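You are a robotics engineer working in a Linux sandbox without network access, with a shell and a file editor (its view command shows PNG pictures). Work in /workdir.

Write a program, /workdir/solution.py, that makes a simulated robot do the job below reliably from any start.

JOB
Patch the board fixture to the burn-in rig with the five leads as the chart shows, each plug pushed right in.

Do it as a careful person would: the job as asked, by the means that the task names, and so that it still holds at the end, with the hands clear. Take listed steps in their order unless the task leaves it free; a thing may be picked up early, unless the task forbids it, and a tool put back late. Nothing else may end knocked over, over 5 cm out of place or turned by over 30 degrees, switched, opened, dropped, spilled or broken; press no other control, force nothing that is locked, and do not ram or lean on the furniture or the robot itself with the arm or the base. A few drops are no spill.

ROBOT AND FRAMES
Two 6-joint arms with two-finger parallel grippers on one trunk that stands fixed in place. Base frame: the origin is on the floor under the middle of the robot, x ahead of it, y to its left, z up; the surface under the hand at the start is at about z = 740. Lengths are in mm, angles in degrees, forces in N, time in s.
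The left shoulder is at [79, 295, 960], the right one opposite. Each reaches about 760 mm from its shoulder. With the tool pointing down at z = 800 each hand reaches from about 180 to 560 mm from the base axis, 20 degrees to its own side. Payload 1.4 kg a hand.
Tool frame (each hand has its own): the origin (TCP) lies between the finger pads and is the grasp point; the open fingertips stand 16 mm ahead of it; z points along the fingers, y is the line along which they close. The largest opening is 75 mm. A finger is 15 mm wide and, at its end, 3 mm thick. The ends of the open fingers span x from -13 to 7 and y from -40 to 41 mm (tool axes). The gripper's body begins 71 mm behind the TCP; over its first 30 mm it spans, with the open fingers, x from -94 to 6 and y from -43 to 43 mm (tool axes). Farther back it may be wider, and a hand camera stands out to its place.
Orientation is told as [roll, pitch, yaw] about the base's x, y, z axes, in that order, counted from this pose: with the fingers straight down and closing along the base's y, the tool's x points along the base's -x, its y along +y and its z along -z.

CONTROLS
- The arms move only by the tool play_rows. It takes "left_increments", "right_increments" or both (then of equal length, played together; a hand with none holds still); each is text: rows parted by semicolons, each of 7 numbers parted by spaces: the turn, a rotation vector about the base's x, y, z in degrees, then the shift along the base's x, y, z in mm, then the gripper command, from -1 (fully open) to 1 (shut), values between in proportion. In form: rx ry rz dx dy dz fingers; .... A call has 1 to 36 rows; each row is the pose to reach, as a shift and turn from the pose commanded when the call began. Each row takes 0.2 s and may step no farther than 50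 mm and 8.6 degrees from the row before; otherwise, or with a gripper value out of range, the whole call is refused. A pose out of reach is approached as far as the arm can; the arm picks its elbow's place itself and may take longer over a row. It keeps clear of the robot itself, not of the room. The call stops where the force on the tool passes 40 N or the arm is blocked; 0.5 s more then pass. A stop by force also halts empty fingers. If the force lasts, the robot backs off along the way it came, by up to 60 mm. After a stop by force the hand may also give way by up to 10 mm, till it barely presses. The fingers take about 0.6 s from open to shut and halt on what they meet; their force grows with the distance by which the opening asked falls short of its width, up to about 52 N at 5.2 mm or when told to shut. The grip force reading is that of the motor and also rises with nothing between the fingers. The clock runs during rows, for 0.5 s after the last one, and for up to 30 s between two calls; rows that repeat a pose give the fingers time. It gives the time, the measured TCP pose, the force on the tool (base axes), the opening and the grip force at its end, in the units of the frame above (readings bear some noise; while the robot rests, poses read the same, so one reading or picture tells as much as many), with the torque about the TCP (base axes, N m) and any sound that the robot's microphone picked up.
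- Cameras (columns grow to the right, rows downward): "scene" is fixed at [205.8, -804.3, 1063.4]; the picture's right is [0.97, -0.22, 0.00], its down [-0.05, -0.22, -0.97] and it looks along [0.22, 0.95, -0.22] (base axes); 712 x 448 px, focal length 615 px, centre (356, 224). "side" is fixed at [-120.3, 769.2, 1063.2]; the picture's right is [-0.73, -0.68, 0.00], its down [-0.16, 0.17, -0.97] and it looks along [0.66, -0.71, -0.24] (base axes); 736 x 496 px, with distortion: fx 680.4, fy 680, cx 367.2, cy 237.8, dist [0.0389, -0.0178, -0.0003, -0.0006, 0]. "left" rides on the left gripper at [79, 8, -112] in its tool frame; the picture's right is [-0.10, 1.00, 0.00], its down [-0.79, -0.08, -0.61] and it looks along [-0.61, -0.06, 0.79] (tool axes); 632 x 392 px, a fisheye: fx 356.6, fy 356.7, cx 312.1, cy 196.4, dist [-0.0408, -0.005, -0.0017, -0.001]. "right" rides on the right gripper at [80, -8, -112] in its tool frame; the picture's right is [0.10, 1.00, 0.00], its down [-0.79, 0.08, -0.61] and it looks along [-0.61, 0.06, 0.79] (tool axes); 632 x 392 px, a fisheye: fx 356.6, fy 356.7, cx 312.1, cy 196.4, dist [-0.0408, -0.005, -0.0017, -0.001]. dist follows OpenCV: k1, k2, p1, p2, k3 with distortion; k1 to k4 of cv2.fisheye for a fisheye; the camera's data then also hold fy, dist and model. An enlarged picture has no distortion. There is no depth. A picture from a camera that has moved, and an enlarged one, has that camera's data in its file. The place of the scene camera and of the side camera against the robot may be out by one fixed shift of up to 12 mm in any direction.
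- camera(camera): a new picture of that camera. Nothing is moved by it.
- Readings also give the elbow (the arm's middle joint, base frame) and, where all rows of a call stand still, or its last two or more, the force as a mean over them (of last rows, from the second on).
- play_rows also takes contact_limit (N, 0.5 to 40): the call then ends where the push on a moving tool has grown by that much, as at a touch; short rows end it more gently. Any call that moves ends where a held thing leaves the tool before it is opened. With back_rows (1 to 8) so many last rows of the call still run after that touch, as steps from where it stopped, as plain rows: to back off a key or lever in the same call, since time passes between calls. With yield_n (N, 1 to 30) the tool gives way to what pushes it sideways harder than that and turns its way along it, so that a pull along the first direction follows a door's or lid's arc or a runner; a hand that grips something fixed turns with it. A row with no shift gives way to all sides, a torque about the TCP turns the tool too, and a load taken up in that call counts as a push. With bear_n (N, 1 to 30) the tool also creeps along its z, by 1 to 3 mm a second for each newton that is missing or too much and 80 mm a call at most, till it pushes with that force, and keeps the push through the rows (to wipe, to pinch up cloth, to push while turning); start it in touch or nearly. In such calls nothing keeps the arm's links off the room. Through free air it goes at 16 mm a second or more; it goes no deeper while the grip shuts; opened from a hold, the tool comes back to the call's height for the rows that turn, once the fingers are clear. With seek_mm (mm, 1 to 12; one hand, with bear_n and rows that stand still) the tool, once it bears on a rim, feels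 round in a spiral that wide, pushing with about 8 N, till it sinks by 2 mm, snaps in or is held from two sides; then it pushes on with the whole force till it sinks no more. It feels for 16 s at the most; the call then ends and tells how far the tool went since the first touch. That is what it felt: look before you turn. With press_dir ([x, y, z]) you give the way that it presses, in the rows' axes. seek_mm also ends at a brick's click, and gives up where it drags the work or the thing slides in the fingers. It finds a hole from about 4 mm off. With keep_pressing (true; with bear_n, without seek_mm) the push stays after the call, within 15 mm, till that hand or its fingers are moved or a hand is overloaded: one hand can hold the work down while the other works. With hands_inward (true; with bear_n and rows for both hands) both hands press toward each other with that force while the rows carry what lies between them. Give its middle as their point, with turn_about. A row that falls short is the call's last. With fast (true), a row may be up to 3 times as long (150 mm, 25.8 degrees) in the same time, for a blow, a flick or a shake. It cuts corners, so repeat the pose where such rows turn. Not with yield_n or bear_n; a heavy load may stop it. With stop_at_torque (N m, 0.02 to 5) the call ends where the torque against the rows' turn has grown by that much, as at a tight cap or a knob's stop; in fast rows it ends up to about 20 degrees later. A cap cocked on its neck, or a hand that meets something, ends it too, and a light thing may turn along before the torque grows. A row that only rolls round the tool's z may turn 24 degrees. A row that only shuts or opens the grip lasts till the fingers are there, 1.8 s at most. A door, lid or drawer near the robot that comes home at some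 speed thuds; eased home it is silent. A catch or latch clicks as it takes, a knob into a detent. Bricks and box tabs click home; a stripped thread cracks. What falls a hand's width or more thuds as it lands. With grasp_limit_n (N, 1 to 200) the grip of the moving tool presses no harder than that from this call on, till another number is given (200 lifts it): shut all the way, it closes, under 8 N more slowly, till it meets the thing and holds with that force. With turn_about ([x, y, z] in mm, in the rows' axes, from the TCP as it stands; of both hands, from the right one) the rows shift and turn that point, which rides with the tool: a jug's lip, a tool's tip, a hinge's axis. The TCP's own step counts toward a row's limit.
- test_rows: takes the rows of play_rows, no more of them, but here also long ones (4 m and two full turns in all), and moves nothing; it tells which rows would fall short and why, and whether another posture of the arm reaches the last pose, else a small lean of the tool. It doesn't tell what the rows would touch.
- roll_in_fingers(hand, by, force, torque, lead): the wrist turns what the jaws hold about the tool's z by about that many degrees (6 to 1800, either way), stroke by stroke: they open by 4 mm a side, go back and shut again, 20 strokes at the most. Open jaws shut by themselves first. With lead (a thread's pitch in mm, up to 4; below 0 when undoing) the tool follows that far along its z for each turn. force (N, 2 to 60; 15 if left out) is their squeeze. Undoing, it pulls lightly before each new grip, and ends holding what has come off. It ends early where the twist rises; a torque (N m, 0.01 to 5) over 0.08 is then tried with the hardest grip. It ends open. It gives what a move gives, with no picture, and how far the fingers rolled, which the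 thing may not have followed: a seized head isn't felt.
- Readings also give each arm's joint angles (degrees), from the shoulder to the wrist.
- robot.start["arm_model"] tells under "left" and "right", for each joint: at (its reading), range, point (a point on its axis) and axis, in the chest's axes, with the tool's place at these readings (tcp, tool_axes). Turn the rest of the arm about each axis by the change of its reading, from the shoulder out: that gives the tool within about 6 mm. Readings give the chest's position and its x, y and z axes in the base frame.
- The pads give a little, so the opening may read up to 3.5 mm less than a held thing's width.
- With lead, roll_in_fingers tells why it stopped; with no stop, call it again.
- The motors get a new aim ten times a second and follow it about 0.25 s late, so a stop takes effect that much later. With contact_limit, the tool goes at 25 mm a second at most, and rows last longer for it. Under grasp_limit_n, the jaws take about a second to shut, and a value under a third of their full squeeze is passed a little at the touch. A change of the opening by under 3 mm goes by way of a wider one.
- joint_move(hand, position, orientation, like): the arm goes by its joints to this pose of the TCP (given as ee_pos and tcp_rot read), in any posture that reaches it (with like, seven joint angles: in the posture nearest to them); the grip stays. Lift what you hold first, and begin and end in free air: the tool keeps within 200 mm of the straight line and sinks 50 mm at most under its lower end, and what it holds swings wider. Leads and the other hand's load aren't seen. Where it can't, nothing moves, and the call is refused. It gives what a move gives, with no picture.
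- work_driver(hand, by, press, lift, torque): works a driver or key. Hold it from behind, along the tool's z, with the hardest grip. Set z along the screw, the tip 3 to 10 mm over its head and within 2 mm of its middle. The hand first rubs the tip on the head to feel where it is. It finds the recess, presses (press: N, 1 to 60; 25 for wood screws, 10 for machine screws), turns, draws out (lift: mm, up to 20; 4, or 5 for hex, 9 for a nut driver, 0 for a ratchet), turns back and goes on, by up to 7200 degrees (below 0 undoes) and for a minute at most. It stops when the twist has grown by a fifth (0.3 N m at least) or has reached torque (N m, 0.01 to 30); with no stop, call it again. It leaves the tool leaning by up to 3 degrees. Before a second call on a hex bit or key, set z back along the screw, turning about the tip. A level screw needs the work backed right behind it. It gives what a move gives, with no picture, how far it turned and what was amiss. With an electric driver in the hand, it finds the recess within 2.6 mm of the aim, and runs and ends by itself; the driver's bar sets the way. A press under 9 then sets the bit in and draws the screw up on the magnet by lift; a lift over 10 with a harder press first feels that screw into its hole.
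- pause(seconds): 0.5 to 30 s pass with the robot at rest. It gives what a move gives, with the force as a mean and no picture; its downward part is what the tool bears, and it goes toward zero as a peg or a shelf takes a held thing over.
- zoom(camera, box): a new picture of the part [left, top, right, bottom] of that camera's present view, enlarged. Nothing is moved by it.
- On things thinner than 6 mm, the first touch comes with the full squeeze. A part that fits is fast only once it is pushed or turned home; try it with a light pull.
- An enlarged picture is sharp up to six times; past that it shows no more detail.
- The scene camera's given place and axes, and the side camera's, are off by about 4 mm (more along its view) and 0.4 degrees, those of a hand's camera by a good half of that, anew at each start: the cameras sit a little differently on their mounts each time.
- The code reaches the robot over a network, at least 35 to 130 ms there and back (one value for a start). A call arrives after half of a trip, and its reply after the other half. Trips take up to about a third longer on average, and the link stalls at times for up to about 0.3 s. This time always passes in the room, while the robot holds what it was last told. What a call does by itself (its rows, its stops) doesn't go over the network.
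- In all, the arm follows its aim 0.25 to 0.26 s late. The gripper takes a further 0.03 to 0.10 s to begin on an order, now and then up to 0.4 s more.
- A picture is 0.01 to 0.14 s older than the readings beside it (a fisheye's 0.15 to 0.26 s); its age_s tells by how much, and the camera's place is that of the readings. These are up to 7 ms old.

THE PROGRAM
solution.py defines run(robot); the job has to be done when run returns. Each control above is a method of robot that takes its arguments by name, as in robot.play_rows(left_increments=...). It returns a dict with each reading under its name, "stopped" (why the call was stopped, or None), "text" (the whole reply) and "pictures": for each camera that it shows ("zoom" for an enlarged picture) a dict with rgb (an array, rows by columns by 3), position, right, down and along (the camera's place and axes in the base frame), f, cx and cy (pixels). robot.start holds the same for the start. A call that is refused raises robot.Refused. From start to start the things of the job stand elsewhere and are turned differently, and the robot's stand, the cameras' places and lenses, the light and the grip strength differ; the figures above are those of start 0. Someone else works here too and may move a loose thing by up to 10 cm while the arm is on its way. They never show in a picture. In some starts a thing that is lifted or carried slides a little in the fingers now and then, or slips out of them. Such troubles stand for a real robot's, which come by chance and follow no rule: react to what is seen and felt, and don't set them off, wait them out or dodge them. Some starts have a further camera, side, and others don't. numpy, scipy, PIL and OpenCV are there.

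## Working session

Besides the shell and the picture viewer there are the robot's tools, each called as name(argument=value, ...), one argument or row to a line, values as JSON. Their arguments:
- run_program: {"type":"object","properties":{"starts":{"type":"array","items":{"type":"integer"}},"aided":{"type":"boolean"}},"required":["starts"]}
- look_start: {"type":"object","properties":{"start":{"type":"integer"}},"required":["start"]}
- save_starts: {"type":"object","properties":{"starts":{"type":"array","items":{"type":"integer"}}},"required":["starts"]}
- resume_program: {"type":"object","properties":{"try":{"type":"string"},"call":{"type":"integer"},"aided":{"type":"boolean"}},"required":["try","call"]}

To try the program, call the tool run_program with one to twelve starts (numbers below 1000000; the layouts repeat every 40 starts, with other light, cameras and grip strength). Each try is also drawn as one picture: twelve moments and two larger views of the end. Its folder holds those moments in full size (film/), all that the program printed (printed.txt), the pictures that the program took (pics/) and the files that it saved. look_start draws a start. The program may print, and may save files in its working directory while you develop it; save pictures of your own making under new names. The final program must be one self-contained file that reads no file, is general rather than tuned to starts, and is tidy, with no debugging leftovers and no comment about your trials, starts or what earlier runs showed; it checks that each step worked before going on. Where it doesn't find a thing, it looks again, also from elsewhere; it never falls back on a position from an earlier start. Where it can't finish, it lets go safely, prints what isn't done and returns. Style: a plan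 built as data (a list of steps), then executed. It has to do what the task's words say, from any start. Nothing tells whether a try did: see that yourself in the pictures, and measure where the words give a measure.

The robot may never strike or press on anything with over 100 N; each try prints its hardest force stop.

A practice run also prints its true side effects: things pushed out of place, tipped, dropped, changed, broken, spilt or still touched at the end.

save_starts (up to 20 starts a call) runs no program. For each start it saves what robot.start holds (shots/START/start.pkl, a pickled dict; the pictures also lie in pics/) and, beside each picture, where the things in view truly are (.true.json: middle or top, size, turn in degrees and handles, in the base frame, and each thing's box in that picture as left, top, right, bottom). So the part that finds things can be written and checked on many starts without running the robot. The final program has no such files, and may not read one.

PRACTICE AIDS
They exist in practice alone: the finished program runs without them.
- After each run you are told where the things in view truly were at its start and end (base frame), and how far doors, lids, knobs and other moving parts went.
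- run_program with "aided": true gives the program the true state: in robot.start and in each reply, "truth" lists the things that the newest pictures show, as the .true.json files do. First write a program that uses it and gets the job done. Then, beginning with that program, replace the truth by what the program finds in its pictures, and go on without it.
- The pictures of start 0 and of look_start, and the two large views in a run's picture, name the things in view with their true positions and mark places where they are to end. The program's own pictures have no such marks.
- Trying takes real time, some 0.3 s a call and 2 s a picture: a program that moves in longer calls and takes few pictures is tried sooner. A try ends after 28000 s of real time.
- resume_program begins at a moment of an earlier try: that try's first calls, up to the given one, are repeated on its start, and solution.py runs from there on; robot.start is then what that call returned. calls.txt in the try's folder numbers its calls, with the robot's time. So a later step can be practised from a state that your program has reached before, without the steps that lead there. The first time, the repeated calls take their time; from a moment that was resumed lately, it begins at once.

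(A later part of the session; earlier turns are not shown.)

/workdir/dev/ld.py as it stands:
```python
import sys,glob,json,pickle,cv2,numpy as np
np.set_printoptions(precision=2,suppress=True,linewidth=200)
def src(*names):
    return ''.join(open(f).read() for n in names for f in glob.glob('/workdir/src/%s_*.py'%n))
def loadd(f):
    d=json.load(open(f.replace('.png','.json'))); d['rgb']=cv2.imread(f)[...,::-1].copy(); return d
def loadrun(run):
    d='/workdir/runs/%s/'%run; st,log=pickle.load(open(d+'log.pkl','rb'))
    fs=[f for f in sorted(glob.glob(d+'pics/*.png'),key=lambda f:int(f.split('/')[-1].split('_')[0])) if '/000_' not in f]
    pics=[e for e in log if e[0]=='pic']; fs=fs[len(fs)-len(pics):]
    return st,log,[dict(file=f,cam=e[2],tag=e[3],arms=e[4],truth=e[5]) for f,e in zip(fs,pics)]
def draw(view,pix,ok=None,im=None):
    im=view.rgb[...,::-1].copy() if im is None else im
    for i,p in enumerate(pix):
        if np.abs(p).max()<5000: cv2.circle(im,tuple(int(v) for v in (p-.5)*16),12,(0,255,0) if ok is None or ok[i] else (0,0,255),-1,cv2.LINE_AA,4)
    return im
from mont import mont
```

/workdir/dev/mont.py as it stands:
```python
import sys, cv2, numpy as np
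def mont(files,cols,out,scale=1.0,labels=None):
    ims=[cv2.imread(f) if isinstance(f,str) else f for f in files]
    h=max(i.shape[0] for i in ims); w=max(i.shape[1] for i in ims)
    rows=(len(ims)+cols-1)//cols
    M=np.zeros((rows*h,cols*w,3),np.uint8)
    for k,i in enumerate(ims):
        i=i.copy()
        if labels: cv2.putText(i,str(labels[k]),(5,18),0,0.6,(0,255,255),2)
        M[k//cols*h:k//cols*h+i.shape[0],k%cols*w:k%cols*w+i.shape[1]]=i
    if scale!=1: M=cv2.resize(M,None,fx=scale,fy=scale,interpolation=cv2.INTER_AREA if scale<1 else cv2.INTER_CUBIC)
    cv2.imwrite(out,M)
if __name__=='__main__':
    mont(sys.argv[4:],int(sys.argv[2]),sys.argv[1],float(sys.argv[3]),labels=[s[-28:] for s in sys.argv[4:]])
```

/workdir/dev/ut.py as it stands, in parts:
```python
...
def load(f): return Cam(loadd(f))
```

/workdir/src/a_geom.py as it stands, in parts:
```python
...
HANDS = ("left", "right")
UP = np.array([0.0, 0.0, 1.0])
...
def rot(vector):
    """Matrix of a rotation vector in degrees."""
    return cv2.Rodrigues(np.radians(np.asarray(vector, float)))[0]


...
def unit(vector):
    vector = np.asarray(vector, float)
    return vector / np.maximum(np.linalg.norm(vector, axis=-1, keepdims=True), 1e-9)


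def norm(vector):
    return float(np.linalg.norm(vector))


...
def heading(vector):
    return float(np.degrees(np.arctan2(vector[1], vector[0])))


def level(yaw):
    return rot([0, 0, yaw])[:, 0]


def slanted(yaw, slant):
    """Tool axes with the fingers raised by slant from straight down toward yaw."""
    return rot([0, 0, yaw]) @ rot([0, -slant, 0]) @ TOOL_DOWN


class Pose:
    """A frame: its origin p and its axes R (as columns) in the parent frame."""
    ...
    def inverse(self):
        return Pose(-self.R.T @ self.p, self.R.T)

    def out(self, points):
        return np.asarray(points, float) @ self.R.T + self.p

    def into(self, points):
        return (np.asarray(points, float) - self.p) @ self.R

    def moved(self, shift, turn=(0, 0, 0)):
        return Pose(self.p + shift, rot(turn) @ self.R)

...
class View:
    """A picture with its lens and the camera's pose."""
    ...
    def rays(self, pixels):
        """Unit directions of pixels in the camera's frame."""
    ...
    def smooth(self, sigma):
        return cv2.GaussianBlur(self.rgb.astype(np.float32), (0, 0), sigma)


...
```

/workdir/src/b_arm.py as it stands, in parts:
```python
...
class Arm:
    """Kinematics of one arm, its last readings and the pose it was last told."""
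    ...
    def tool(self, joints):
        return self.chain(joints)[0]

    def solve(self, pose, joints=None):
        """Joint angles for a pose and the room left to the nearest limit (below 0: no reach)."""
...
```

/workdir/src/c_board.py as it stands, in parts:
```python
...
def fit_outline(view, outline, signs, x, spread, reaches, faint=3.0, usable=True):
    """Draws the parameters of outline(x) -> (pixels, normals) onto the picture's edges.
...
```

```bash
cd /workdir/dev; cat t12.py | head -30; cat > u1.py <<'E'
from ld import *
exec(src('a','b'))
st=pickle.load(open('/workdir/shots/0/start.pkl','rb'))
arms=[Arm(st,n) for n in HANDS]
print(arms[0].limits, arms[1].limits); print(arms[0].points, arms[0].axes, arms[0].home.p)
res={}
for s in range(30):
    st=pickle.load(open('/workdir/shots/%d/start.pkl'%s,'rb'))
    arms=[Arm(st,n) for n in HANDS]
    T=[]
    for f in glob.glob('/workdir/shots/%d/pics/*.true.json'%s):
        for t in json.load(open(f))['things']:
            if not any(t['name']==u['name'] and t['centre']==u['centre'] for u in T): T.append(t)
    line=''
    for c in ('red','white','yellow','blue','black'):
        P=[np.array(t['centre']) for t in T if t['name']==c+' plug']; L=[np.array(t['centre']) for t in T if t['name']==c+' lead']
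        if len(P)<2: line+=' %s ?'%c; continue
        d=np.cross(UP,P[0]-P[1]); d*=np.sign(d@(P[0]-L[0])); d=unit(d*[1,1,0])
        best=[]
        for a in arms:
            r=-99
            for p in P:
                R=slanted(heading(-d),-35); G=Pose(p-R@[2,0,9],R)
                r=max(r,min(a.solve(G)[1],a.solve(G.moved([0,0,50]))[1]))
            best.append(r)
        res[s,c]=best
        line+=' %s(%3d,%4d,%4d) %3d %3d |'%(c[:3],*min(P,key=lambda p:p[0])[:2],heading(d),*best)
    print(s,line)
for c in ('red','white','yellow','blue','black'): print(c,np.mean([max(v)>4 for k,v in res.items() if k[1]==c]))
E
python u1.py
```

```text
from ld import *
exec(src('a','b','c'))
ims=[]
for h in HANDS:
    S=[]
    for s in range(30):
        st=pickle.load(open('../shots/%d/start.pkl'%s,'rb')); a=Arm(st,h); v=a.fisheye; v.pose=a.told_mount
        if s<3: print(a.told_mount.p,unrot(a.told_mount.R),v.focal,v.centre,a.width)
        row=[]
        for sg in (1,-1):
            X,Z=np.meshgrid(np.arange(-60,20,.2),np.arange(25,-45,-.2)); P=np.stack([X,X*0+sg*37.5,Z],-1); row.append(sample(v.smooth(.3),v.project(P)))
        Y,Z=np.meshgrid(np.arange(-70,70,.2),np.arange(25,-45,-.2)); row.append(sample(v.smooth(.3),v.project(np.stack([Y*0+6,Y,Z],-1))))
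        S.append(np.hstack(row))
    im=np.clip(np.median(S,0)[...,::-1]*1.8,0,255).astype(np.uint8).copy()
    for z in range(20,-45,-10): y=int((25-z)*5); cv2.line(im,(0,y),(1500,y),(0,120,120)); cv2.putText(im,str(z),(2,y-2),0,.4,(0,255,255))
    for x0,r in ((0,range(-60,20,10)),(400,range(-60,20,10)),(800,range(-70,70,10))):
        for x in r: c=x0+(x-r[0])*5; cv2.line(im,(c,0),(c,350),(0,120,120)); cv2.putText(im,str(x),(c+2,10),0,.4,(0,0,255))
    ims.append(im)
cv2.imwrite('m1.png',np.vstack(ims))
[[-148.  173.]
 [ -88.  118.]
 [   2.  175.]
 [ -88.   88.]
 [   2.  178.]
 [-118.  118.]] [[-148.  173.]
 [ -88.  118.]
 [   2.  175.]
 [ -88.   88.]
 [   2.  178.]
 [-118.  118.]]
[[  59.8  299.9  919. ]
 [  79.3  295.2  959.9]
 [ 121.   285.3 1220.4]
 [ 366.3  226.9 1217.2]
 [ 404.9  217.7 1143.3]
 [ 366.6  227.  1107.9]] [[ 0.    0.   -1.  ]
 [ 0.23  0.97  0.  ]
 [ 0.23  0.97  0.  ]
 [ 0.23  0.97  0.  ]
 [ 0.97 -0.23  0.  ]
 [-0.   -0.    1.  ]] [322.9 227.4 976.8]
0  red(288,-132,  62) -75 -11 | whi(491,-132,  64) -99  -6 | yel(238, 222, -63)  14 -99 | blu(367, 239,-104)  38 -99 | bla(497, 317,-115) -13 -99 |
1  red(396,-278,  78) -99  38 | whi(497,-325,  78) -99  36 | yel(308, 134, -76)   6 -99 | blu(471, 144, -75)   8 -99 | bla(568, 132, -96)  17 -99 |
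2  red(279,-204,  84) -99  34 | whi(443,-287, 107) -99  18 | yel(224, 171,-113)  41 -99 | blu(381, 173, -88)  28 -99 | bla(482, 170, -82)  20 -99 |
3  red(382,-168,  71) -99   8 | whi(517,-176, 118) -99 -15 | yel(368, 323,-115)  20 -99 | blu(459, 288, -62)  18 -99 | bla(673, 282, -71) -39 -99 |
4  red(351, -63, 110) -99  31 | whi(433,-134, 101) -99  37 | yel(299, 356, -74)  47 -99 | blu(373, 286, -63)  24 -99 | bla(509, 364, -93)   3 -99 |
5  red(311,-212, 120) -99  37 | whi(485,-178,  93) -99  35 | yel(296, 210, -84)  34 -99 | blu(406, 223, -69)  17 -99 | bla(501, 275,-111)  -1 -99 |
6  red(375,-275,  90) -99  45 | whi(490,-229,  87) -99  35 | yel(321, 258,-132)  24 -99 | blu(424, 226, -72)  20 -99 | bla(553, 121, -55) -16 -99 |
7  red(378,-259, 107) -99  32 | whi(509,-187,  74) -99  13 | yel(263, 244, -84)  37 -99 | blu(410, 239,-123)  16 -99 | bla(516, 226, -67)  11 -99 |
8  red(429,-236,  93) -99  41 | whi(540,-213,  80) -99  24 | yel(356, 238, -68)  21 -99 | blu(438, 244, -99)  33 -99 | bla(606, 278,-123) -99 -99 |
9  red(400,-363,  84) -99  33 | whi(375,-254, 112) -99  29 | yel(333,  99, -91)  15 -99 | blu(408, 127, -91)  23 -99 | bla(493, 158, -97)  35 -99 |
10  red(389,-148,  58) -99 -11 | whi(484,-230, 101) -99  24 | yel(294, 290,-133)  25 -99 | blu(434, 276, -61)  16 -99 | bla(517, 258,-101)  11 -99 |
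11  red(264,-119,  95) -99  21 | whi(489,-155,  74) -99   9 | yel(254, 292,-100)  43 -99 | blu(404, 287, -99)  32 -99 | bla(489, 314,-103)   8 -99 |
12  red(261,-165, 101) -99  40 | whi(383,-170,  78) -99  16 | yel(270, 187, -67)  11 -99 | blu(388, 210,-105)  38 -99 | bla(512, 217, -82)  27 -99 |
13  red(433,-172, 118) -99  22 | whi(555,-201,  87) -99  30 | yel(281, 215, -69)  22 -99 | blu(436, 199, -79)  22 -99 | bla(534, 238, -76)  23 -99 |
14  red(417,-236,  87) -99  39 | whi(630,-207,  57) -99  -4 | yel(316, 199,-111)  44 -99 | blu(450, 201, -84)  28 -99 | bla(544, 269,-107) -26 -99 |
15  red(393,-303,  67) -99  30 | whi(501,-339, 111) -99 -15 | yel(335,  96, -72)  -6 -76 | blu(436, 129,-101)  35 -99 | bla(545, 125,-105)   4 -99 |
16  red(379,-227, 113) -99  31 | whi(504,-207,  87) -99  32 | yel(295, 207,-111)  46 -99 | blu(438, 240, -79)  29 -99 | bla(534, 229, -69)  14 -99 |
17  red(427,-219,  76) -99  23 | whi(539,-217,  75) -99  18 | yel(302, 253,-108)  41 -99 | blu(444, 237, -80)  30 -99 | bla(545, 255,-111) -34 -99 |
18  red(360,-211, 111) -99  37 | whi(472,-172,  91) -99  31 | yel(326, 267, -72)  34 -99 | blu(428, 244, -62)  12 -99 | bla(545, 265,-107) -26 -99 |
19  red(285,-190, 105) -99  49 | whi(423,-226,  92) -99  43 | yel(243, 235, -84)  32 -99 | blu(350, 196,-112)  39 -99 | bla(511, 255, -84)  36 -99 |
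20  red(380,-231,  93) -99  46 | whi(515,-224, 101) -99  16 | yel(231, 219,-112)  44 -99 | blu(369, 267, -87)  47 -99 | bla(517, 282,-103)   4 -99 |
21  red(422,-274,  91) -99  39 | whi(537,-291, 117) -99 -49 | yel(321, 215,-100)  49 -99 | blu(477, 236,-112)  11 -99 | bla(558, 173, -76)  14 -99 |
22  red(301,-200, 120) -99  40 | whi(481,-252, 118) -99   0 | yel(337, 277, -61)  24 -99 | blu(393, 211, -84)  32 -99 | bla(537, 266, -93)  15 -99 |
23  red(384,-322, 107) -99  23 | whi(486,-311, 105) -99   5 | yel(366,  85, -69) -10 -73 | blu(459, 151, -91)  27 -99 | bla(561, 165, -72)   8 -99 |
24  red(363,-227,  71) -99  21 | whi(528,-243, 107) -99   0 | yel(284, 209,-118)  42 -99 | blu(434, 259, -72)  25 -99 | bla(544, 229, -76)  22 -99 |
25  red(378,-140, 125) -99  28 | whi(526,-187,  80) -99  21 | yel(313, 248,-118)  34 -99 | blu(466, 280, -84)  40 -99 | bla(578, 286, -67)  18 -99 |
26  red(303, -36,  71)  -9 -22 | whi(415, -59,  68) -61 -14 | yel(340, 318,-117)  23 -99 | blu(428, 358,-113)   5 -99 | bla(572, 318, -79)  19 -99 |
27  red(344,-181,  67) -99   7 | whi(446,-117,  83) -99  13 | yel(244, 238, -95)  39 -99 | blu(382, 258,-122)  20 -99 | bla(556, 282, -69)  21 -99 |
28  red(366,-203,  82) -99  28 | whi(588,-168, 103) -99 -37 | yel(330, 255, -86)  44 -99 | blu(431, 286, -87)  40 -99 | bla(510, 247, -91)  29 -99 |
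29  red(419,-188,  74) -99  14 | whi(555,-178,  72) -99  10 | yel(310, 268, -87)  49 -99 | blu(446, 325, -93)  25 -99 | bla(565, 272, -88)  13 -99 |
red 0.9
white 0.7
yellow 0.9333333333333333
blue 1.0
black 0.7
```

```bash
cd /workdir/runs/014_start0/pics; python /workdir/dev/mont.py /workdir/dev/m1.png 3 0.75 043_zoom.png 055_zoom.png 060_zoom.png 063_zoom.png 093_zoom.png 104_zoom.png
```

```text
(no output)
```

View /workdir/dev/m1.png

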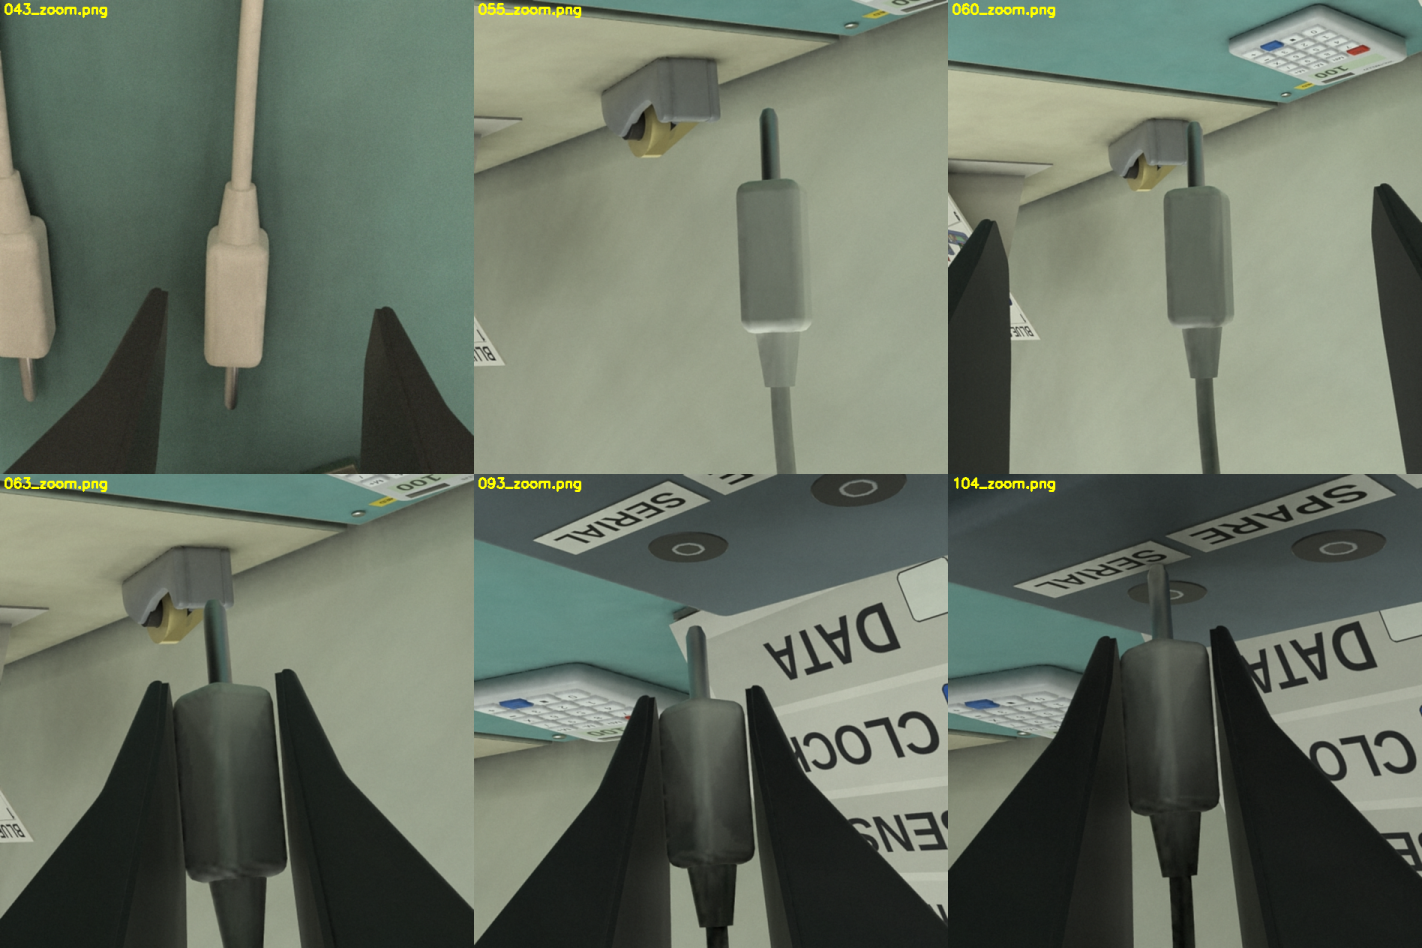

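```bash
cd /workdir; cat > src/e_plug.py <<'E'
# ---------------------------------------------------------------- plugs

class Plug:
    """The outline of a plug; origin in its middle, z toward the tip, x and y across its flats."""

    TIP, FRONT, REAR, END = 26.0, 12.0, -16.0, -26.0
    HALF, ROUND, PIN, POINT, COLLAR, TAIL = 6.0, 2.0, 1.72, 1.05, 4.22, 2.76
    # The part that each point of the outline belongs to.
    PARTS = np.array(["pin"] * 20 + ["relief"] * 16 + ["side"] * 24 + ["front"] * 8
                     + ["rear"] * 4 + ["tip"] * 5 + ["end"] * 2)

    @classmethod
    def outline(cls, view, pose):
        """Pixels and outward normals of the silhouette, with the plug at pose in the camera."""
        eye, inner = pose.into(np.zeros(3)), cls.HALF - cls.ROUND
        toward = unit(eye * [1, 1, 0])
        aside = np.cross(UP, toward)
        points, normals = [], []
        for heights, radii in ((np.linspace(cls.FRONT + 2, cls.TIP - 2.5, 10), np.full(10, cls.PIN)),
                               (np.linspace(cls.REAR - 1, cls.END + 1, 8),
                                np.linspace(cls.COLLAR, cls.TAIL, 10)[1:-1])):
            for side in (aside, -aside):
                points.append(np.outer(heights, UP) + np.outer(radii, side))
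                normals.append(np.tile(side, (len(heights), 1)))
        for side in (aside, -aside):
            corner = inner * np.tanh(40 * side) + cls.ROUND * side
            points.append(np.outer(np.linspace(cls.FRONT - 2.2, cls.REAR + 2.2, 12), UP) + corner)
            normals.append(np.tile(side, (12, 1)))
        rims = ((cls.FRONT, 1, [-4, -3.4, -2.8, -2.2, 2.2, 2.8, 3.4, 4], inner, cls.ROUND),
                (cls.REAR, -1, [-4.2, -3.8, 3.8, 4.2], inner, cls.ROUND),
                (cls.TIP, 1, [-0.6, -0.3, 0, 0.3, 0.6], cls.POINT, 0), (cls.END, -1, [-2.2, 2.2], 1.5, 0))
        for height, sign, across, half, radius in rims:
            normal = sign * unit(np.cross(eye - height * UP, aside))
            way, offsets = np.sign(normal @ toward) * toward, np.outer(across, aside)
            depth = np.full(len(across), half)
            if radius:
                depth = np.clip(((half + 0.3 - offsets * np.sign(way)) / (np.abs(way) + 1e-6)).min(1), 0, 9) - 0.3
            points.append((height - sign * radius) * UP + radius * normal + offsets + np.outer(depth, way))
            normals.append(np.tile(normal, (len(across), 1)))
        points, normals = np.vstack(points), np.vstack(normals)
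        pixels = view.pixels(pose.out(points))
        return pixels, unit(view.pixels(pose.out(points + 0.1 * normals)) - pixels)


def plug_axes(pin, across):
    """Axes of a plug with this direction of its pin and a flat facing about across."""
    pin = unit(pin)
    across = unit(across - (across @ pin) * pin)
    return np.c_[np.cross(across, pin), across, pin]


def fit_plug(view, pose, spread, reaches, parts=None):
    """Fits a plug's pose in the camera to the picture; spread is in mm and degrees in its own axes.

    Gives the pose and the share of the outline that was found.
    """
    usable = np.isin(Plug.PARTS, parts) if parts else np.ones(len(Plug.PARTS), bool)
    per_mm = view.focal[0] / pose.p[2]

    def outline(x):
        return Plug.outline(view, pose @ Pose(x[:3], rot(x[3:])))

    x, _, found = fit_outline(view, outline, np.zeros(len(usable)), np.zeros(6), spread,
                              np.maximum(np.array(reaches) * per_mm, 1.5), usable=usable)
    return pose @ Pose(x[:3], rot(x[3:])), found[usable].mean()


def match_plug(view, poses, reach, parts=None, keep=3):
    """Slides plugs at these poses in the camera over the picture, by up to reach mm.

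    Gives the best matches as (score, pose); the score tells how well the edges' directions agree.
    """
    usable = np.isin(Plug.PARTS, parts) if parts else np.ones(len(Plug.PARTS), bool)
    scale = min(1.0, 2.5 * np.mean([pose.p[2] for pose in poses]) / view.focal[0])
    small = cv2.resize(view.smooth(0.6 / scale), None, fx=scale, fy=scale, interpolation=cv2.INTER_AREA)
    down, right = np.gradient(np.log(small + 20), axis=(0, 1))
    field = ((right + 1j * down) ** 2).mean(-1)
    field = (field / (np.abs(field) + 0.008 ** 2)).astype(np.complex64)
    span = int(reach * scale * view.focal[0] / poses[0].p[2]) + 1
    field, matches = np.pad(field, 2 * span), []
    for pose in poses:
        pixels, normals = (part[usable] for part in Plug.outline(view, pose))
        corners = np.floor(pixels * scale).astype(int) + span
        score = np.zeros((2 * span + 1, 2 * span + 1), np.float32)
        for (column, row), turn in zip(corners, ((normals @ [1, -1j]) ** 2).astype(np.complex64)):
            patch = field[max(row, 0):max(row + 2 * span + 1, 0), max(column, 0):max(column + 2 * span + 1, 0)]
            if patch.shape == score.shape:
                score += (patch * turn).real
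        score = cv2.GaussianBlur(score, (0, 0), 0.8) / usable.sum()
        shift = (np.array(np.unravel_index(score.argmax(), score.shape))[::-1] - span) / scale
        ray, before = view.rays(view.pixels(pose.p) + shift), unit(pose.p)
        matches.append((score.max(), Pose(ray * norm(pose.p), rot(np.degrees(np.cross(before, ray))) @ pose.R)))
    return sorted(matches, key=lambda match: -match[0])[:keep]
E
cat > dev/u2.py <<'E'
from ld import *
import time
exec(src('a','b','c','d','e'))
st,log,pics=loadrun('014_start0'); ims=[]
for p in pics:
    n=int(p['file'].split('/')[-1][:3])
    if n not in (55,58,60,63,91,93,104,43): continue
    v=View(loadd(p['file'])); A=p['arms'][p['cam']]; v.pose=Pose(*A['cam']); tool=Pose(*A['tool'])
    T=min([np.array(t['centre']) for t in p['truth'] if t['name']=='white plug'],key=lambda q:norm(q-tool.p))
    t0=time.time(); look=unit((T-v.pose.p)*[1,1,0]); side=np.cross(UP,look)
    if n==43: 
        poses=[v.pose.inverse()@Pose(T,plug_axes(level(y),UP)) for y in range(40,100,3)]
    else: poses=[v.pose.inverse()@Pose(v.pose.p+(T-v.pose.p)*s,rot(look*t)@plug_axes(-UP,side)@rot([0,0,r])) for s in np.geomspace(.85,1.17,9) for t in range(-9,10,3) for r in (0,15,40)]
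    M=match_plug(v,poses,35,keep=4); t1=time.time()-t0
    for sc,g in M:
        g2,sh=fit_plug(v,g,[6,6,6,4,4,12],(1.5,1,.7,.5,.3)); H=v.pose@g2
        print(n,'%.2f %.2f'%(sc,sh),'d %.1f -> %.1f'%(norm(g.p),norm(g2.p)),H.p-T,'pin',np.degrees([H.R[:,2]@look,H.R[:,2]@side]),'roll %.0f'%((heading(H.R[:,0])-heading(look)+45)%90-45),'intool',tool.into(H.p),'%.1fs'%t1)
        if g is M[0][1]: ims.append(draw(v,Plug.outline(v,g2)[0]))
mont(ims,4,'m1.png',.7)
E
cd dev; python u2.py
```

```text
43 0.58 0.78 d 177.7 -> 185.9 [ 7.25  8.05 -3.55] pin [57.23 -2.17] roll -2 intool [-13.92  -5.12  47.35] 0.2s
43 0.52 0.57 d 177.7 -> 173.7 [4.19 1.77 6.46] pin [57.17 -2.8 ] roll -3 intool [-6.99 -5.12 37.31] 0.2s
43 0.47 0.71 d 177.7 -> 182.7 [ 6.54  6.34 -0.93] pin [57.25 -1.86] roll -2 intool [-12.09  -5.23  44.71] 0.2s
43 0.46 0.39 d 177.7 -> 177.7 [3.32 4.37 3.04] pin [56.75 -7.85] roll -8 intool [-8.92 -3.2  40.74] 0.2s
55 0.75 0.96 d 210.3 -> 210.8 [8.38 7.29 1.71] pin [2.41 2.23] roll 13 intool [-37.79  11.86  61.18] 1.2s
55 0.75 0.80 d 210.3 -> 211.0 [8.52 7.12 1.78] pin [1.1  2.16] roll -11 intool [-37.98  11.87  61.31] 1.2s
55 0.70 0.78 d 218.9 -> 211.0 [8.56 7.08 1.78] pin [1.1  2.15] roll -11 intool [-38.01  11.87  61.36] 1.2s
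55 0.69 0.96 d 218.9 -> 210.9 [8.44 7.21 1.71] pin [2.35 2.22] roll 13 intool [-37.85  11.87  61.26] 1.2s
58 0.75 0.65 d 168.8 -> 166.8 [6.19 7.63 0.56] pin [-1.42  1.73] roll -8 intool [-10.2   -0.38  26.6 ] 1.3s
58 0.70 0.63 d 168.8 -> 172.2 [ 9.74  3.58 -0.32] pin [-4.25  1.93] roll 19 intool [-12.78  -0.36  31.4 ] 1.3s
58 0.70 0.66 d 175.6 -> 172.1 [ 9.53  3.58 -0.35] pin [-3.51  2.34] roll -13 intool [-12.67  -0.52  31.31] 1.3s
58 0.66 0.80 d 175.6 -> 168.1 [7.17 6.79 0.5 ] pin [-2.19  2.19] roll 16 intool [-10.93  -0.19  27.65] 1.3s
60 0.76 0.68 d 155.1 -> 154.9 [7.84 6.58 1.57] pin [0.86 1.9 ] roll -9 intool [-4.88  2.15 15.96] 1.3s
60 0.73 0.90 d 155.1 -> 154.3 [7.66 7.19 1.62] pin [1.86 2.47] roll 16 intool [-4.57  2.41 15.47] 1.3s
60 0.72 0.65 d 161.4 -> 158.6 [10.2   3.83  0.95] pin [-1.89  2.52] roll -14 intool [-6.59  2.13 19.22] 1.3s
60 0.71 0.89 d 161.4 -> 154.4 [7.72 7.12 1.62] pin [1.61 2.43] roll 16 intool [-4.63  2.41 15.55] 1.3s
63 0.76 0.81 d 153.4 -> 147.8 [7.58 5.62 0.56] pin [8.35 0.41] roll -29 intool [-4.71 -0.14  7.37] 1.3s
63 0.75 0.81 d 153.4 -> 147.8 [7.61 5.59 0.56] pin [8.27 0.41] roll -29 intool [-4.74 -0.14  7.4 ] 1.3s
63 0.74 0.82 d 153.4 -> 147.8 [7.56 5.65 0.57] pin [8.29 0.41] roll -28 intool [-4.7  -0.14  7.34] 1.3s
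63 0.74 0.81 d 147.4 -> 147.8 [7.61 5.59 0.56] pin [8.27 0.4 ] roll -29 intool [-4.74 -0.15  7.4 ] 1.3s
91 0.71 0.89 d 148.6 -> 147.2 [ 7.8  12.08 -1.62] pin [ 3.72 -0.04] roll -24 intool [-4.48 -0.15  6.84] 1.3s
91 0.69 0.87 d 148.6 -> 147.4 [ 7.9  11.99 -1.65] pin [ 3.67 -0.03] roll -25 intool [-4.55 -0.16  6.96] 1.3s
91 0.67 0.65 d 142.8 -> 141.5 [ 3.17 15.59 -1.62] pin [-0.87 -0.51] roll -16 intool [-0.65  0.08  2.49] 1.3s
91 0.67 0.90 d 154.6 -> 147.3 [ 7.82 12.06 -1.62] pin [ 3.69 -0.03] roll -24 intool [-4.5  -0.15  6.87] 1.3s
93 0.74 0.91 d 149.2 -> 147.0 [ 6.31 11.64 -2.23] pin [ 3.88 -1.65] roll -25 intool [-4.37 -0.17  6.66] 1.2s
93 0.71 0.91 d 149.2 -> 146.9 [ 6.21 11.72 -2.21] pin [ 3.93 -1.65] roll -25 intool [-4.3  -0.16  6.55] 1.2s
93 0.70 0.35 d 149.2 -> 155.1 [14.22  8.84 -3.65] pin [ -4.76 -10.38] roll 2 intool [-8.73  2.15 13.59] 1.2s
93 0.69 0.85 d 155.3 -> 147.5 [ 6.7  11.32 -2.33] pin [ 3.6  -1.61] roll -26 intool [-4.63 -0.2   7.1 ] 1.2s
104 0.68 0.84 d 150.1 -> 146.1 [ 5.51 13.95 -3.91] pin [-3.61 -3.38] roll -23 intool [-3.84 -0.12  5.91] 0.8s
104 0.66 0.82 d 150.1 -> 146.2 [ 5.56 13.93 -3.93] pin [-3.55 -3.35] roll -24 intool [-3.86 -0.11  5.97] 0.8s
104 0.63 0.75 d 144.2 -> 143.9 [ 3.74 15.34 -3.98] pin [-4.03 -3.49] roll -20 intool [-2.22  0.01  4.36] 0.8s
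104 0.62 0.73 d 138.6 -> 143.5 [ 3.38 15.61 -3.97] pin [-2.73 -3.32] roll -20 intool [-1.91  0.02  4.03] 0.8s
```

View /workdir/dev/m1.png

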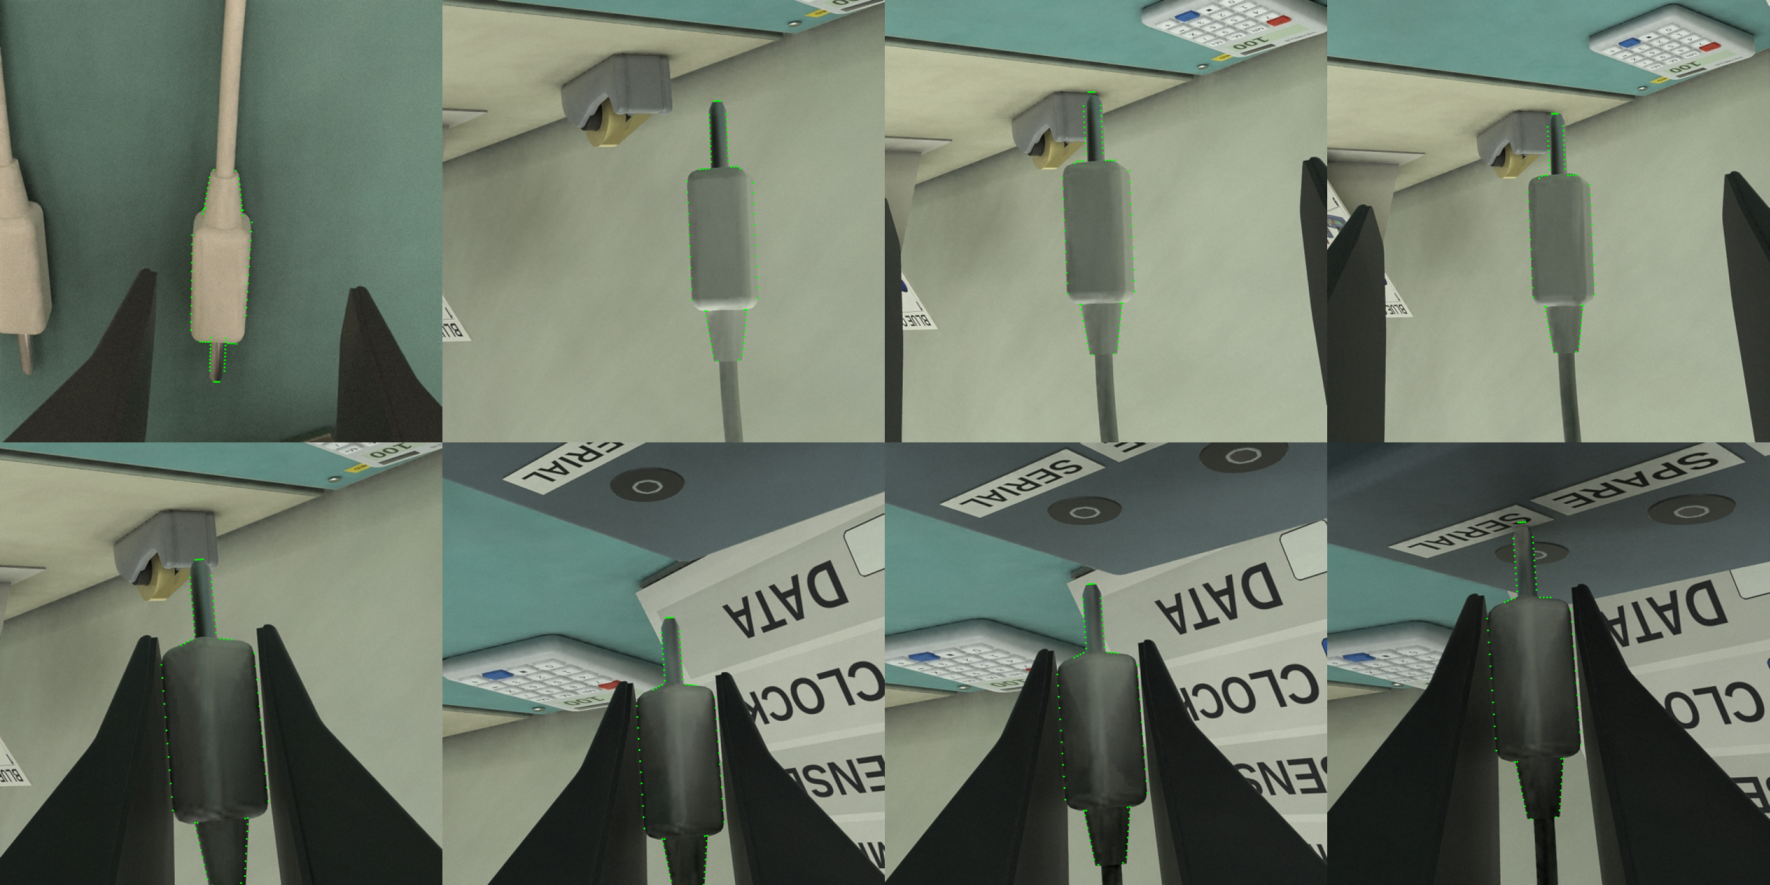

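```bash
cd /workdir/dev; cat > u3.py <<'E'
from ld import *
exec(src('a','b'))
for run in ('014_start0','013_start0'):
  st,log,pics=loadrun(run)
  for p in pics:
    n=int(p['file'].split('/')[-1][:3])
    if 50<n<66:
        print(run,n,p['cam'],p['tag'],{k:v['tool'][0] for k,v in p['arms'].items()})
        for t in p['truth']:
            if 'white' in t['name']: print('    ',{k:v for k,v in t.items() if k not in('box','size')})
E
python u3.py; cd ../runs/014_start0; ls film; python /workdir/dev/mont.py /workdir/dev/m1.png 2 1.2 pics/053_left.png pics/074_right.png pics/086_scene.png pics/067_right.png
```

```text
014_start0 53 left ('dangle', 'white') {'left': array([247.79,  84.03, 963.05]), 'right': array([ 319.32,   -1.21, 1306.47])}
     {'name': 'white lead', 'centre': [324.0, 17.0, 1139.0], 'corners': [[333.0, 8.0, 983.0], [333.0, 8.0, 983.0], [313.0, 27.0, 1148.0], [313.0, 27.0, 1148.0]], 'top_z': 1296.0}
     {'name': 'white plug', 'centre': [334.0, 8.0, 959.0], 'yaw': 52.0, 'tilt': 3, 'foot_top_z': [933.0, 986.0]}
     {'name': 'white plug', 'centre': [325.0, 12.0, 1320.0], 'yaw': 49.0, 'tilt': 179, 'foot_top_z': [1294.0, 1346.0]}
014_start0 55 left ('dangle', 'white') {'left': array([285.48,  63.55, 968.59]), 'right': array([ 319.31,   -0.92, 1307.28])}
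     {'name': 'white lead', 'centre': [323.0, 18.0, 1140.0], 'corners': [[332.0, 10.0, 984.0], [332.0, 10.0, 984.0], [312.0, 28.0, 1149.0], [312.0, 28.0, 1144.0]], 'top_z': 1297.0}
     {'name': 'white plug', 'centre': [333.0, 10.0, 960.0], 'yaw': 51.0, 'tilt': 3, 'foot_top_z': [934.0, 986.0]}
     {'name': 'white plug', 'centre': [325.0, 12.0, 1321.0], 'yaw': 49.0, 'tilt': 179, 'foot_top_z': [1295.0, 1347.0]}
014_start0 58 left ('dangle', 'white') {'left': array([320.57,  39.49, 969.68]), 'right': array([ 318.99,   -1.03, 1307.99])}
     {'name': 'white lead', 'centre': [323.0, 19.0, 1141.0], 'corners': [[331.0, 11.0, 985.0], [331.0, 11.0, 985.0], [312.0, 28.0, 1150.0], [311.0, 28.0, 1146.0]], 'top_z': 1298.0}
     {'name': 'white plug', 'centre': [332.0, 11.0, 961.0], 'yaw': 52.0, 'tilt': 2, 'foot_top_z': [935.0, 987.0]}
     {'name': 'white plug', 'centre': [325.0, 12.0, 1322.0], 'yaw': 49.0, 'tilt': 179, 'foot_top_z': [1296.0, 1348.0]}
014_start0 60 left ('dangle', 'white') {'left': array([335.96,  20.98, 968.39]), 'right': array([ 318.69,   -0.94, 1308.9 ])}
     {'name': 'white lead', 'centre': [328.0, 14.0, 1141.0], 'corners': [[340.0, 4.0, 985.0], [340.0, 4.0, 985.0], [317.0, 24.0, 1155.0], [317.0, 23.0, 1150.0]], 'top_z': 1299.0}
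     {'name': 'white plug', 'centre': [340.0, 4.0, 961.0], 'yaw': 52.0, 'tilt': 2, 'foot_top_z': [935.0, 988.0]}
     {'name': 'white plug', 'centre': [325.0, 12.0, 1323.0], 'yaw': 49.0, 'tilt': 179, 'foot_top_z': [1297.0, 1349.0]}
014_start0 63 left ('held', 'white') {'left': array([337.97,  19.31, 971.16]), 'right': array([ 320.85,    0.77, 1304.64])}
     {'name': 'white lead', 'centre': [341.0, 17.0, 1141.0], 'corners': [[330.0, 11.0, 1046.0], [360.0, 21.0, 1096.0], [359.0, 24.0, 1113.0], [327.0, 14.0, 1294.0]], 'top_z': 1294.0}
     {'name': 'white plug', 'centre': [336.0, 7.0, 970.0], 'yaw': -3.0, 'tilt': 8, 'foot_top_z': [943.0, 997.0]}
     {'name': 'white plug', 'centre': [327.0, 14.0, 1318.0], 'yaw': 49.0, 'tilt': 179, 'foot_top_z': [1292.0, 1344.0]}
013_start0 51 left ('dangle', 'white') {'left': array([247.72,  83.64, 962.77]), 'right': array([ 319.33,   -1.05, 1306.54])}
     {'name': 'white lead', 'centre': [322.0, 18.0, 1134.0], 'corners': [[331.0, 9.0, 978.0], [331.0, 9.0, 978.0], [310.0, 28.0, 1143.0], [310.0, 28.0, 1143.0]], 'top_z': 1291.0}
     {'name': 'white plug', 'centre': [332.0, 9.0, 954.0], 'yaw': 52.0, 'tilt': 3, 'foot_top_z': [927.0, 980.0]}
     {'name': 'white plug', 'centre': [324.0, 13.0, 1315.0], 'yaw': 50.0, 'tilt': 179, 'foot_top_z': [1289.0, 1341.0]}
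013_start0 53 left ('dangle', 'white') {'left': array([288.46,  58.97, 963.22]), 'right': array([ 319.11,   -0.97, 1307.45])}
     {'name': 'white lead', 'centre': [321.0, 19.0, 1134.0], 'corners': [[330.0, 11.0, 978.0], [330.0, 11.0, 978.0], [309.0, 29.0, 1144.0], [309.0, 28.0, 1139.0]], 'top_z': 1291.0}
     {'name': 'white plug', 'centre': [331.0, 11.0, 954.0], 'yaw': 52.0, 'tilt': 3, 'foot_top_z': [928.0, 981.0]}
     {'name': 'white plug', 'centre': [323.0, 13.0, 1316.0], 'yaw': 50.0, 'tilt': 179, 'foot_top_z': [1290.0, 1342.0]}
013_start0 56 left ('dangle', 'white') {'left': array([309.68,  34.25, 963.2 ]), 'right': array([ 319.1 ,   -0.78, 1308.15])}
     {'name': 'white lead', 'centre': [320.0, 20.0, 1136.0], 'corners': [[329.0, 12.0, 979.0], [329.0, 12.0, 979.0], [309.0, 29.0, 1145.0], [309.0, 29.0, 1140.0]], 'top_z': 1292.0}
     {'name': 'white plug', 'centre': [330.0, 12.0, 955.0], 'yaw': 53.0, 'tilt': 3, 'foot_top_z': [929.0, 982.0]}
     {'name': 'white plug', 'centre': [323.0, 13.0, 1316.0], 'yaw': 50.0, 'tilt': 179, 'foot_top_z': [1290.0, 1343.0]}
013_start0 58 left ('dangle', 'white') {'left': array([325.84,  15.97, 961.86]), 'right': array([ 318.69,   -0.7 , 1308.86])}
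     {'name': 'white lead', 'centre': [324.0, 15.0, 1136.0], 'corners': [[334.0, 5.0, 980.0], [334.0, 5.0, 980.0], [313.0, 24.0, 1149.0], [313.0, 24.0, 1145.0]], 'top_z': 1293.0}
     {'name': 'white plug', 'centre': [335.0, 5.0, 956.0], 'yaw': 54.0, 'tilt': 2, 'foot_top_z': [929.0, 982.0]}
     {'name': 'white plug', 'centre': [323.0, 13.0, 1317.0], 'yaw': 50.0, 'tilt': 179, 'foot_top_z': [1291.0, 1343.0]}
013_start0 61 left ('held', 'white') {'left': array([327.57,  14.  , 964.85]), 'right': array([ 319.85,    0.19, 1306.33])}
     {'name': 'white lead', 'centre': [333.0, 15.0, 1136.0], 'corners': [[319.0, 6.0, 1034.0], [349.0, 18.0, 1096.0], [349.0, 21.0, 1112.0], [319.0, 6.0, 1034.0]], 'top_z': 1290.0}
     {'name': 'white plug', 'centre': [325.0, 2.0, 963.0], 'yaw': -13.0, 'tilt': 8, 'foot_top_z': [936.0, 990.0]}
     {'name': 'white plug', 'centre': [324.0, 14.0, 1314.0], 'yaw': 50.0, 'tilt': 179, 'foot_top_z': [1288.0, 1340.0]}
013_start0 65 scene ('held', 'white') {'left': array([ 372.84,   -3.56, 1279.25]), 'right': array([ 293.59,  -27.65, 1073.71])}
     {'name': 'white lead', 'centre': [288.0, -27.0, 1179.0], 'corners': [[258.0, -37.0, 1239.0], [343.0, -23.0, 1263.0], [343.0, -23.0, 1263.0], [254.0, -32.0, 1245.0]], 'top_z': 1263.0}
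     {'name': 'white plug', 'centre': [365.0, -24.0, 1274.0], 'yaw': -113.0, 'tilt': 116, 'foot_top_z': [1255.0, 1293.0]}
     {'name': 'white plug', 'centre': [299.0, -15.0, 1079.0], 'yaw': 50.0, 'tilt': 167, 'foot_top_z': [1052.0, 1106.0]}
00_0s.png
01_24s.png
02_38s.png
03_60s.png
04_80s.png
05_102s.png
06_114s.png
07_142s.png
08_149s.png
09_184s.png
10_216s.png
11_248s.png
```

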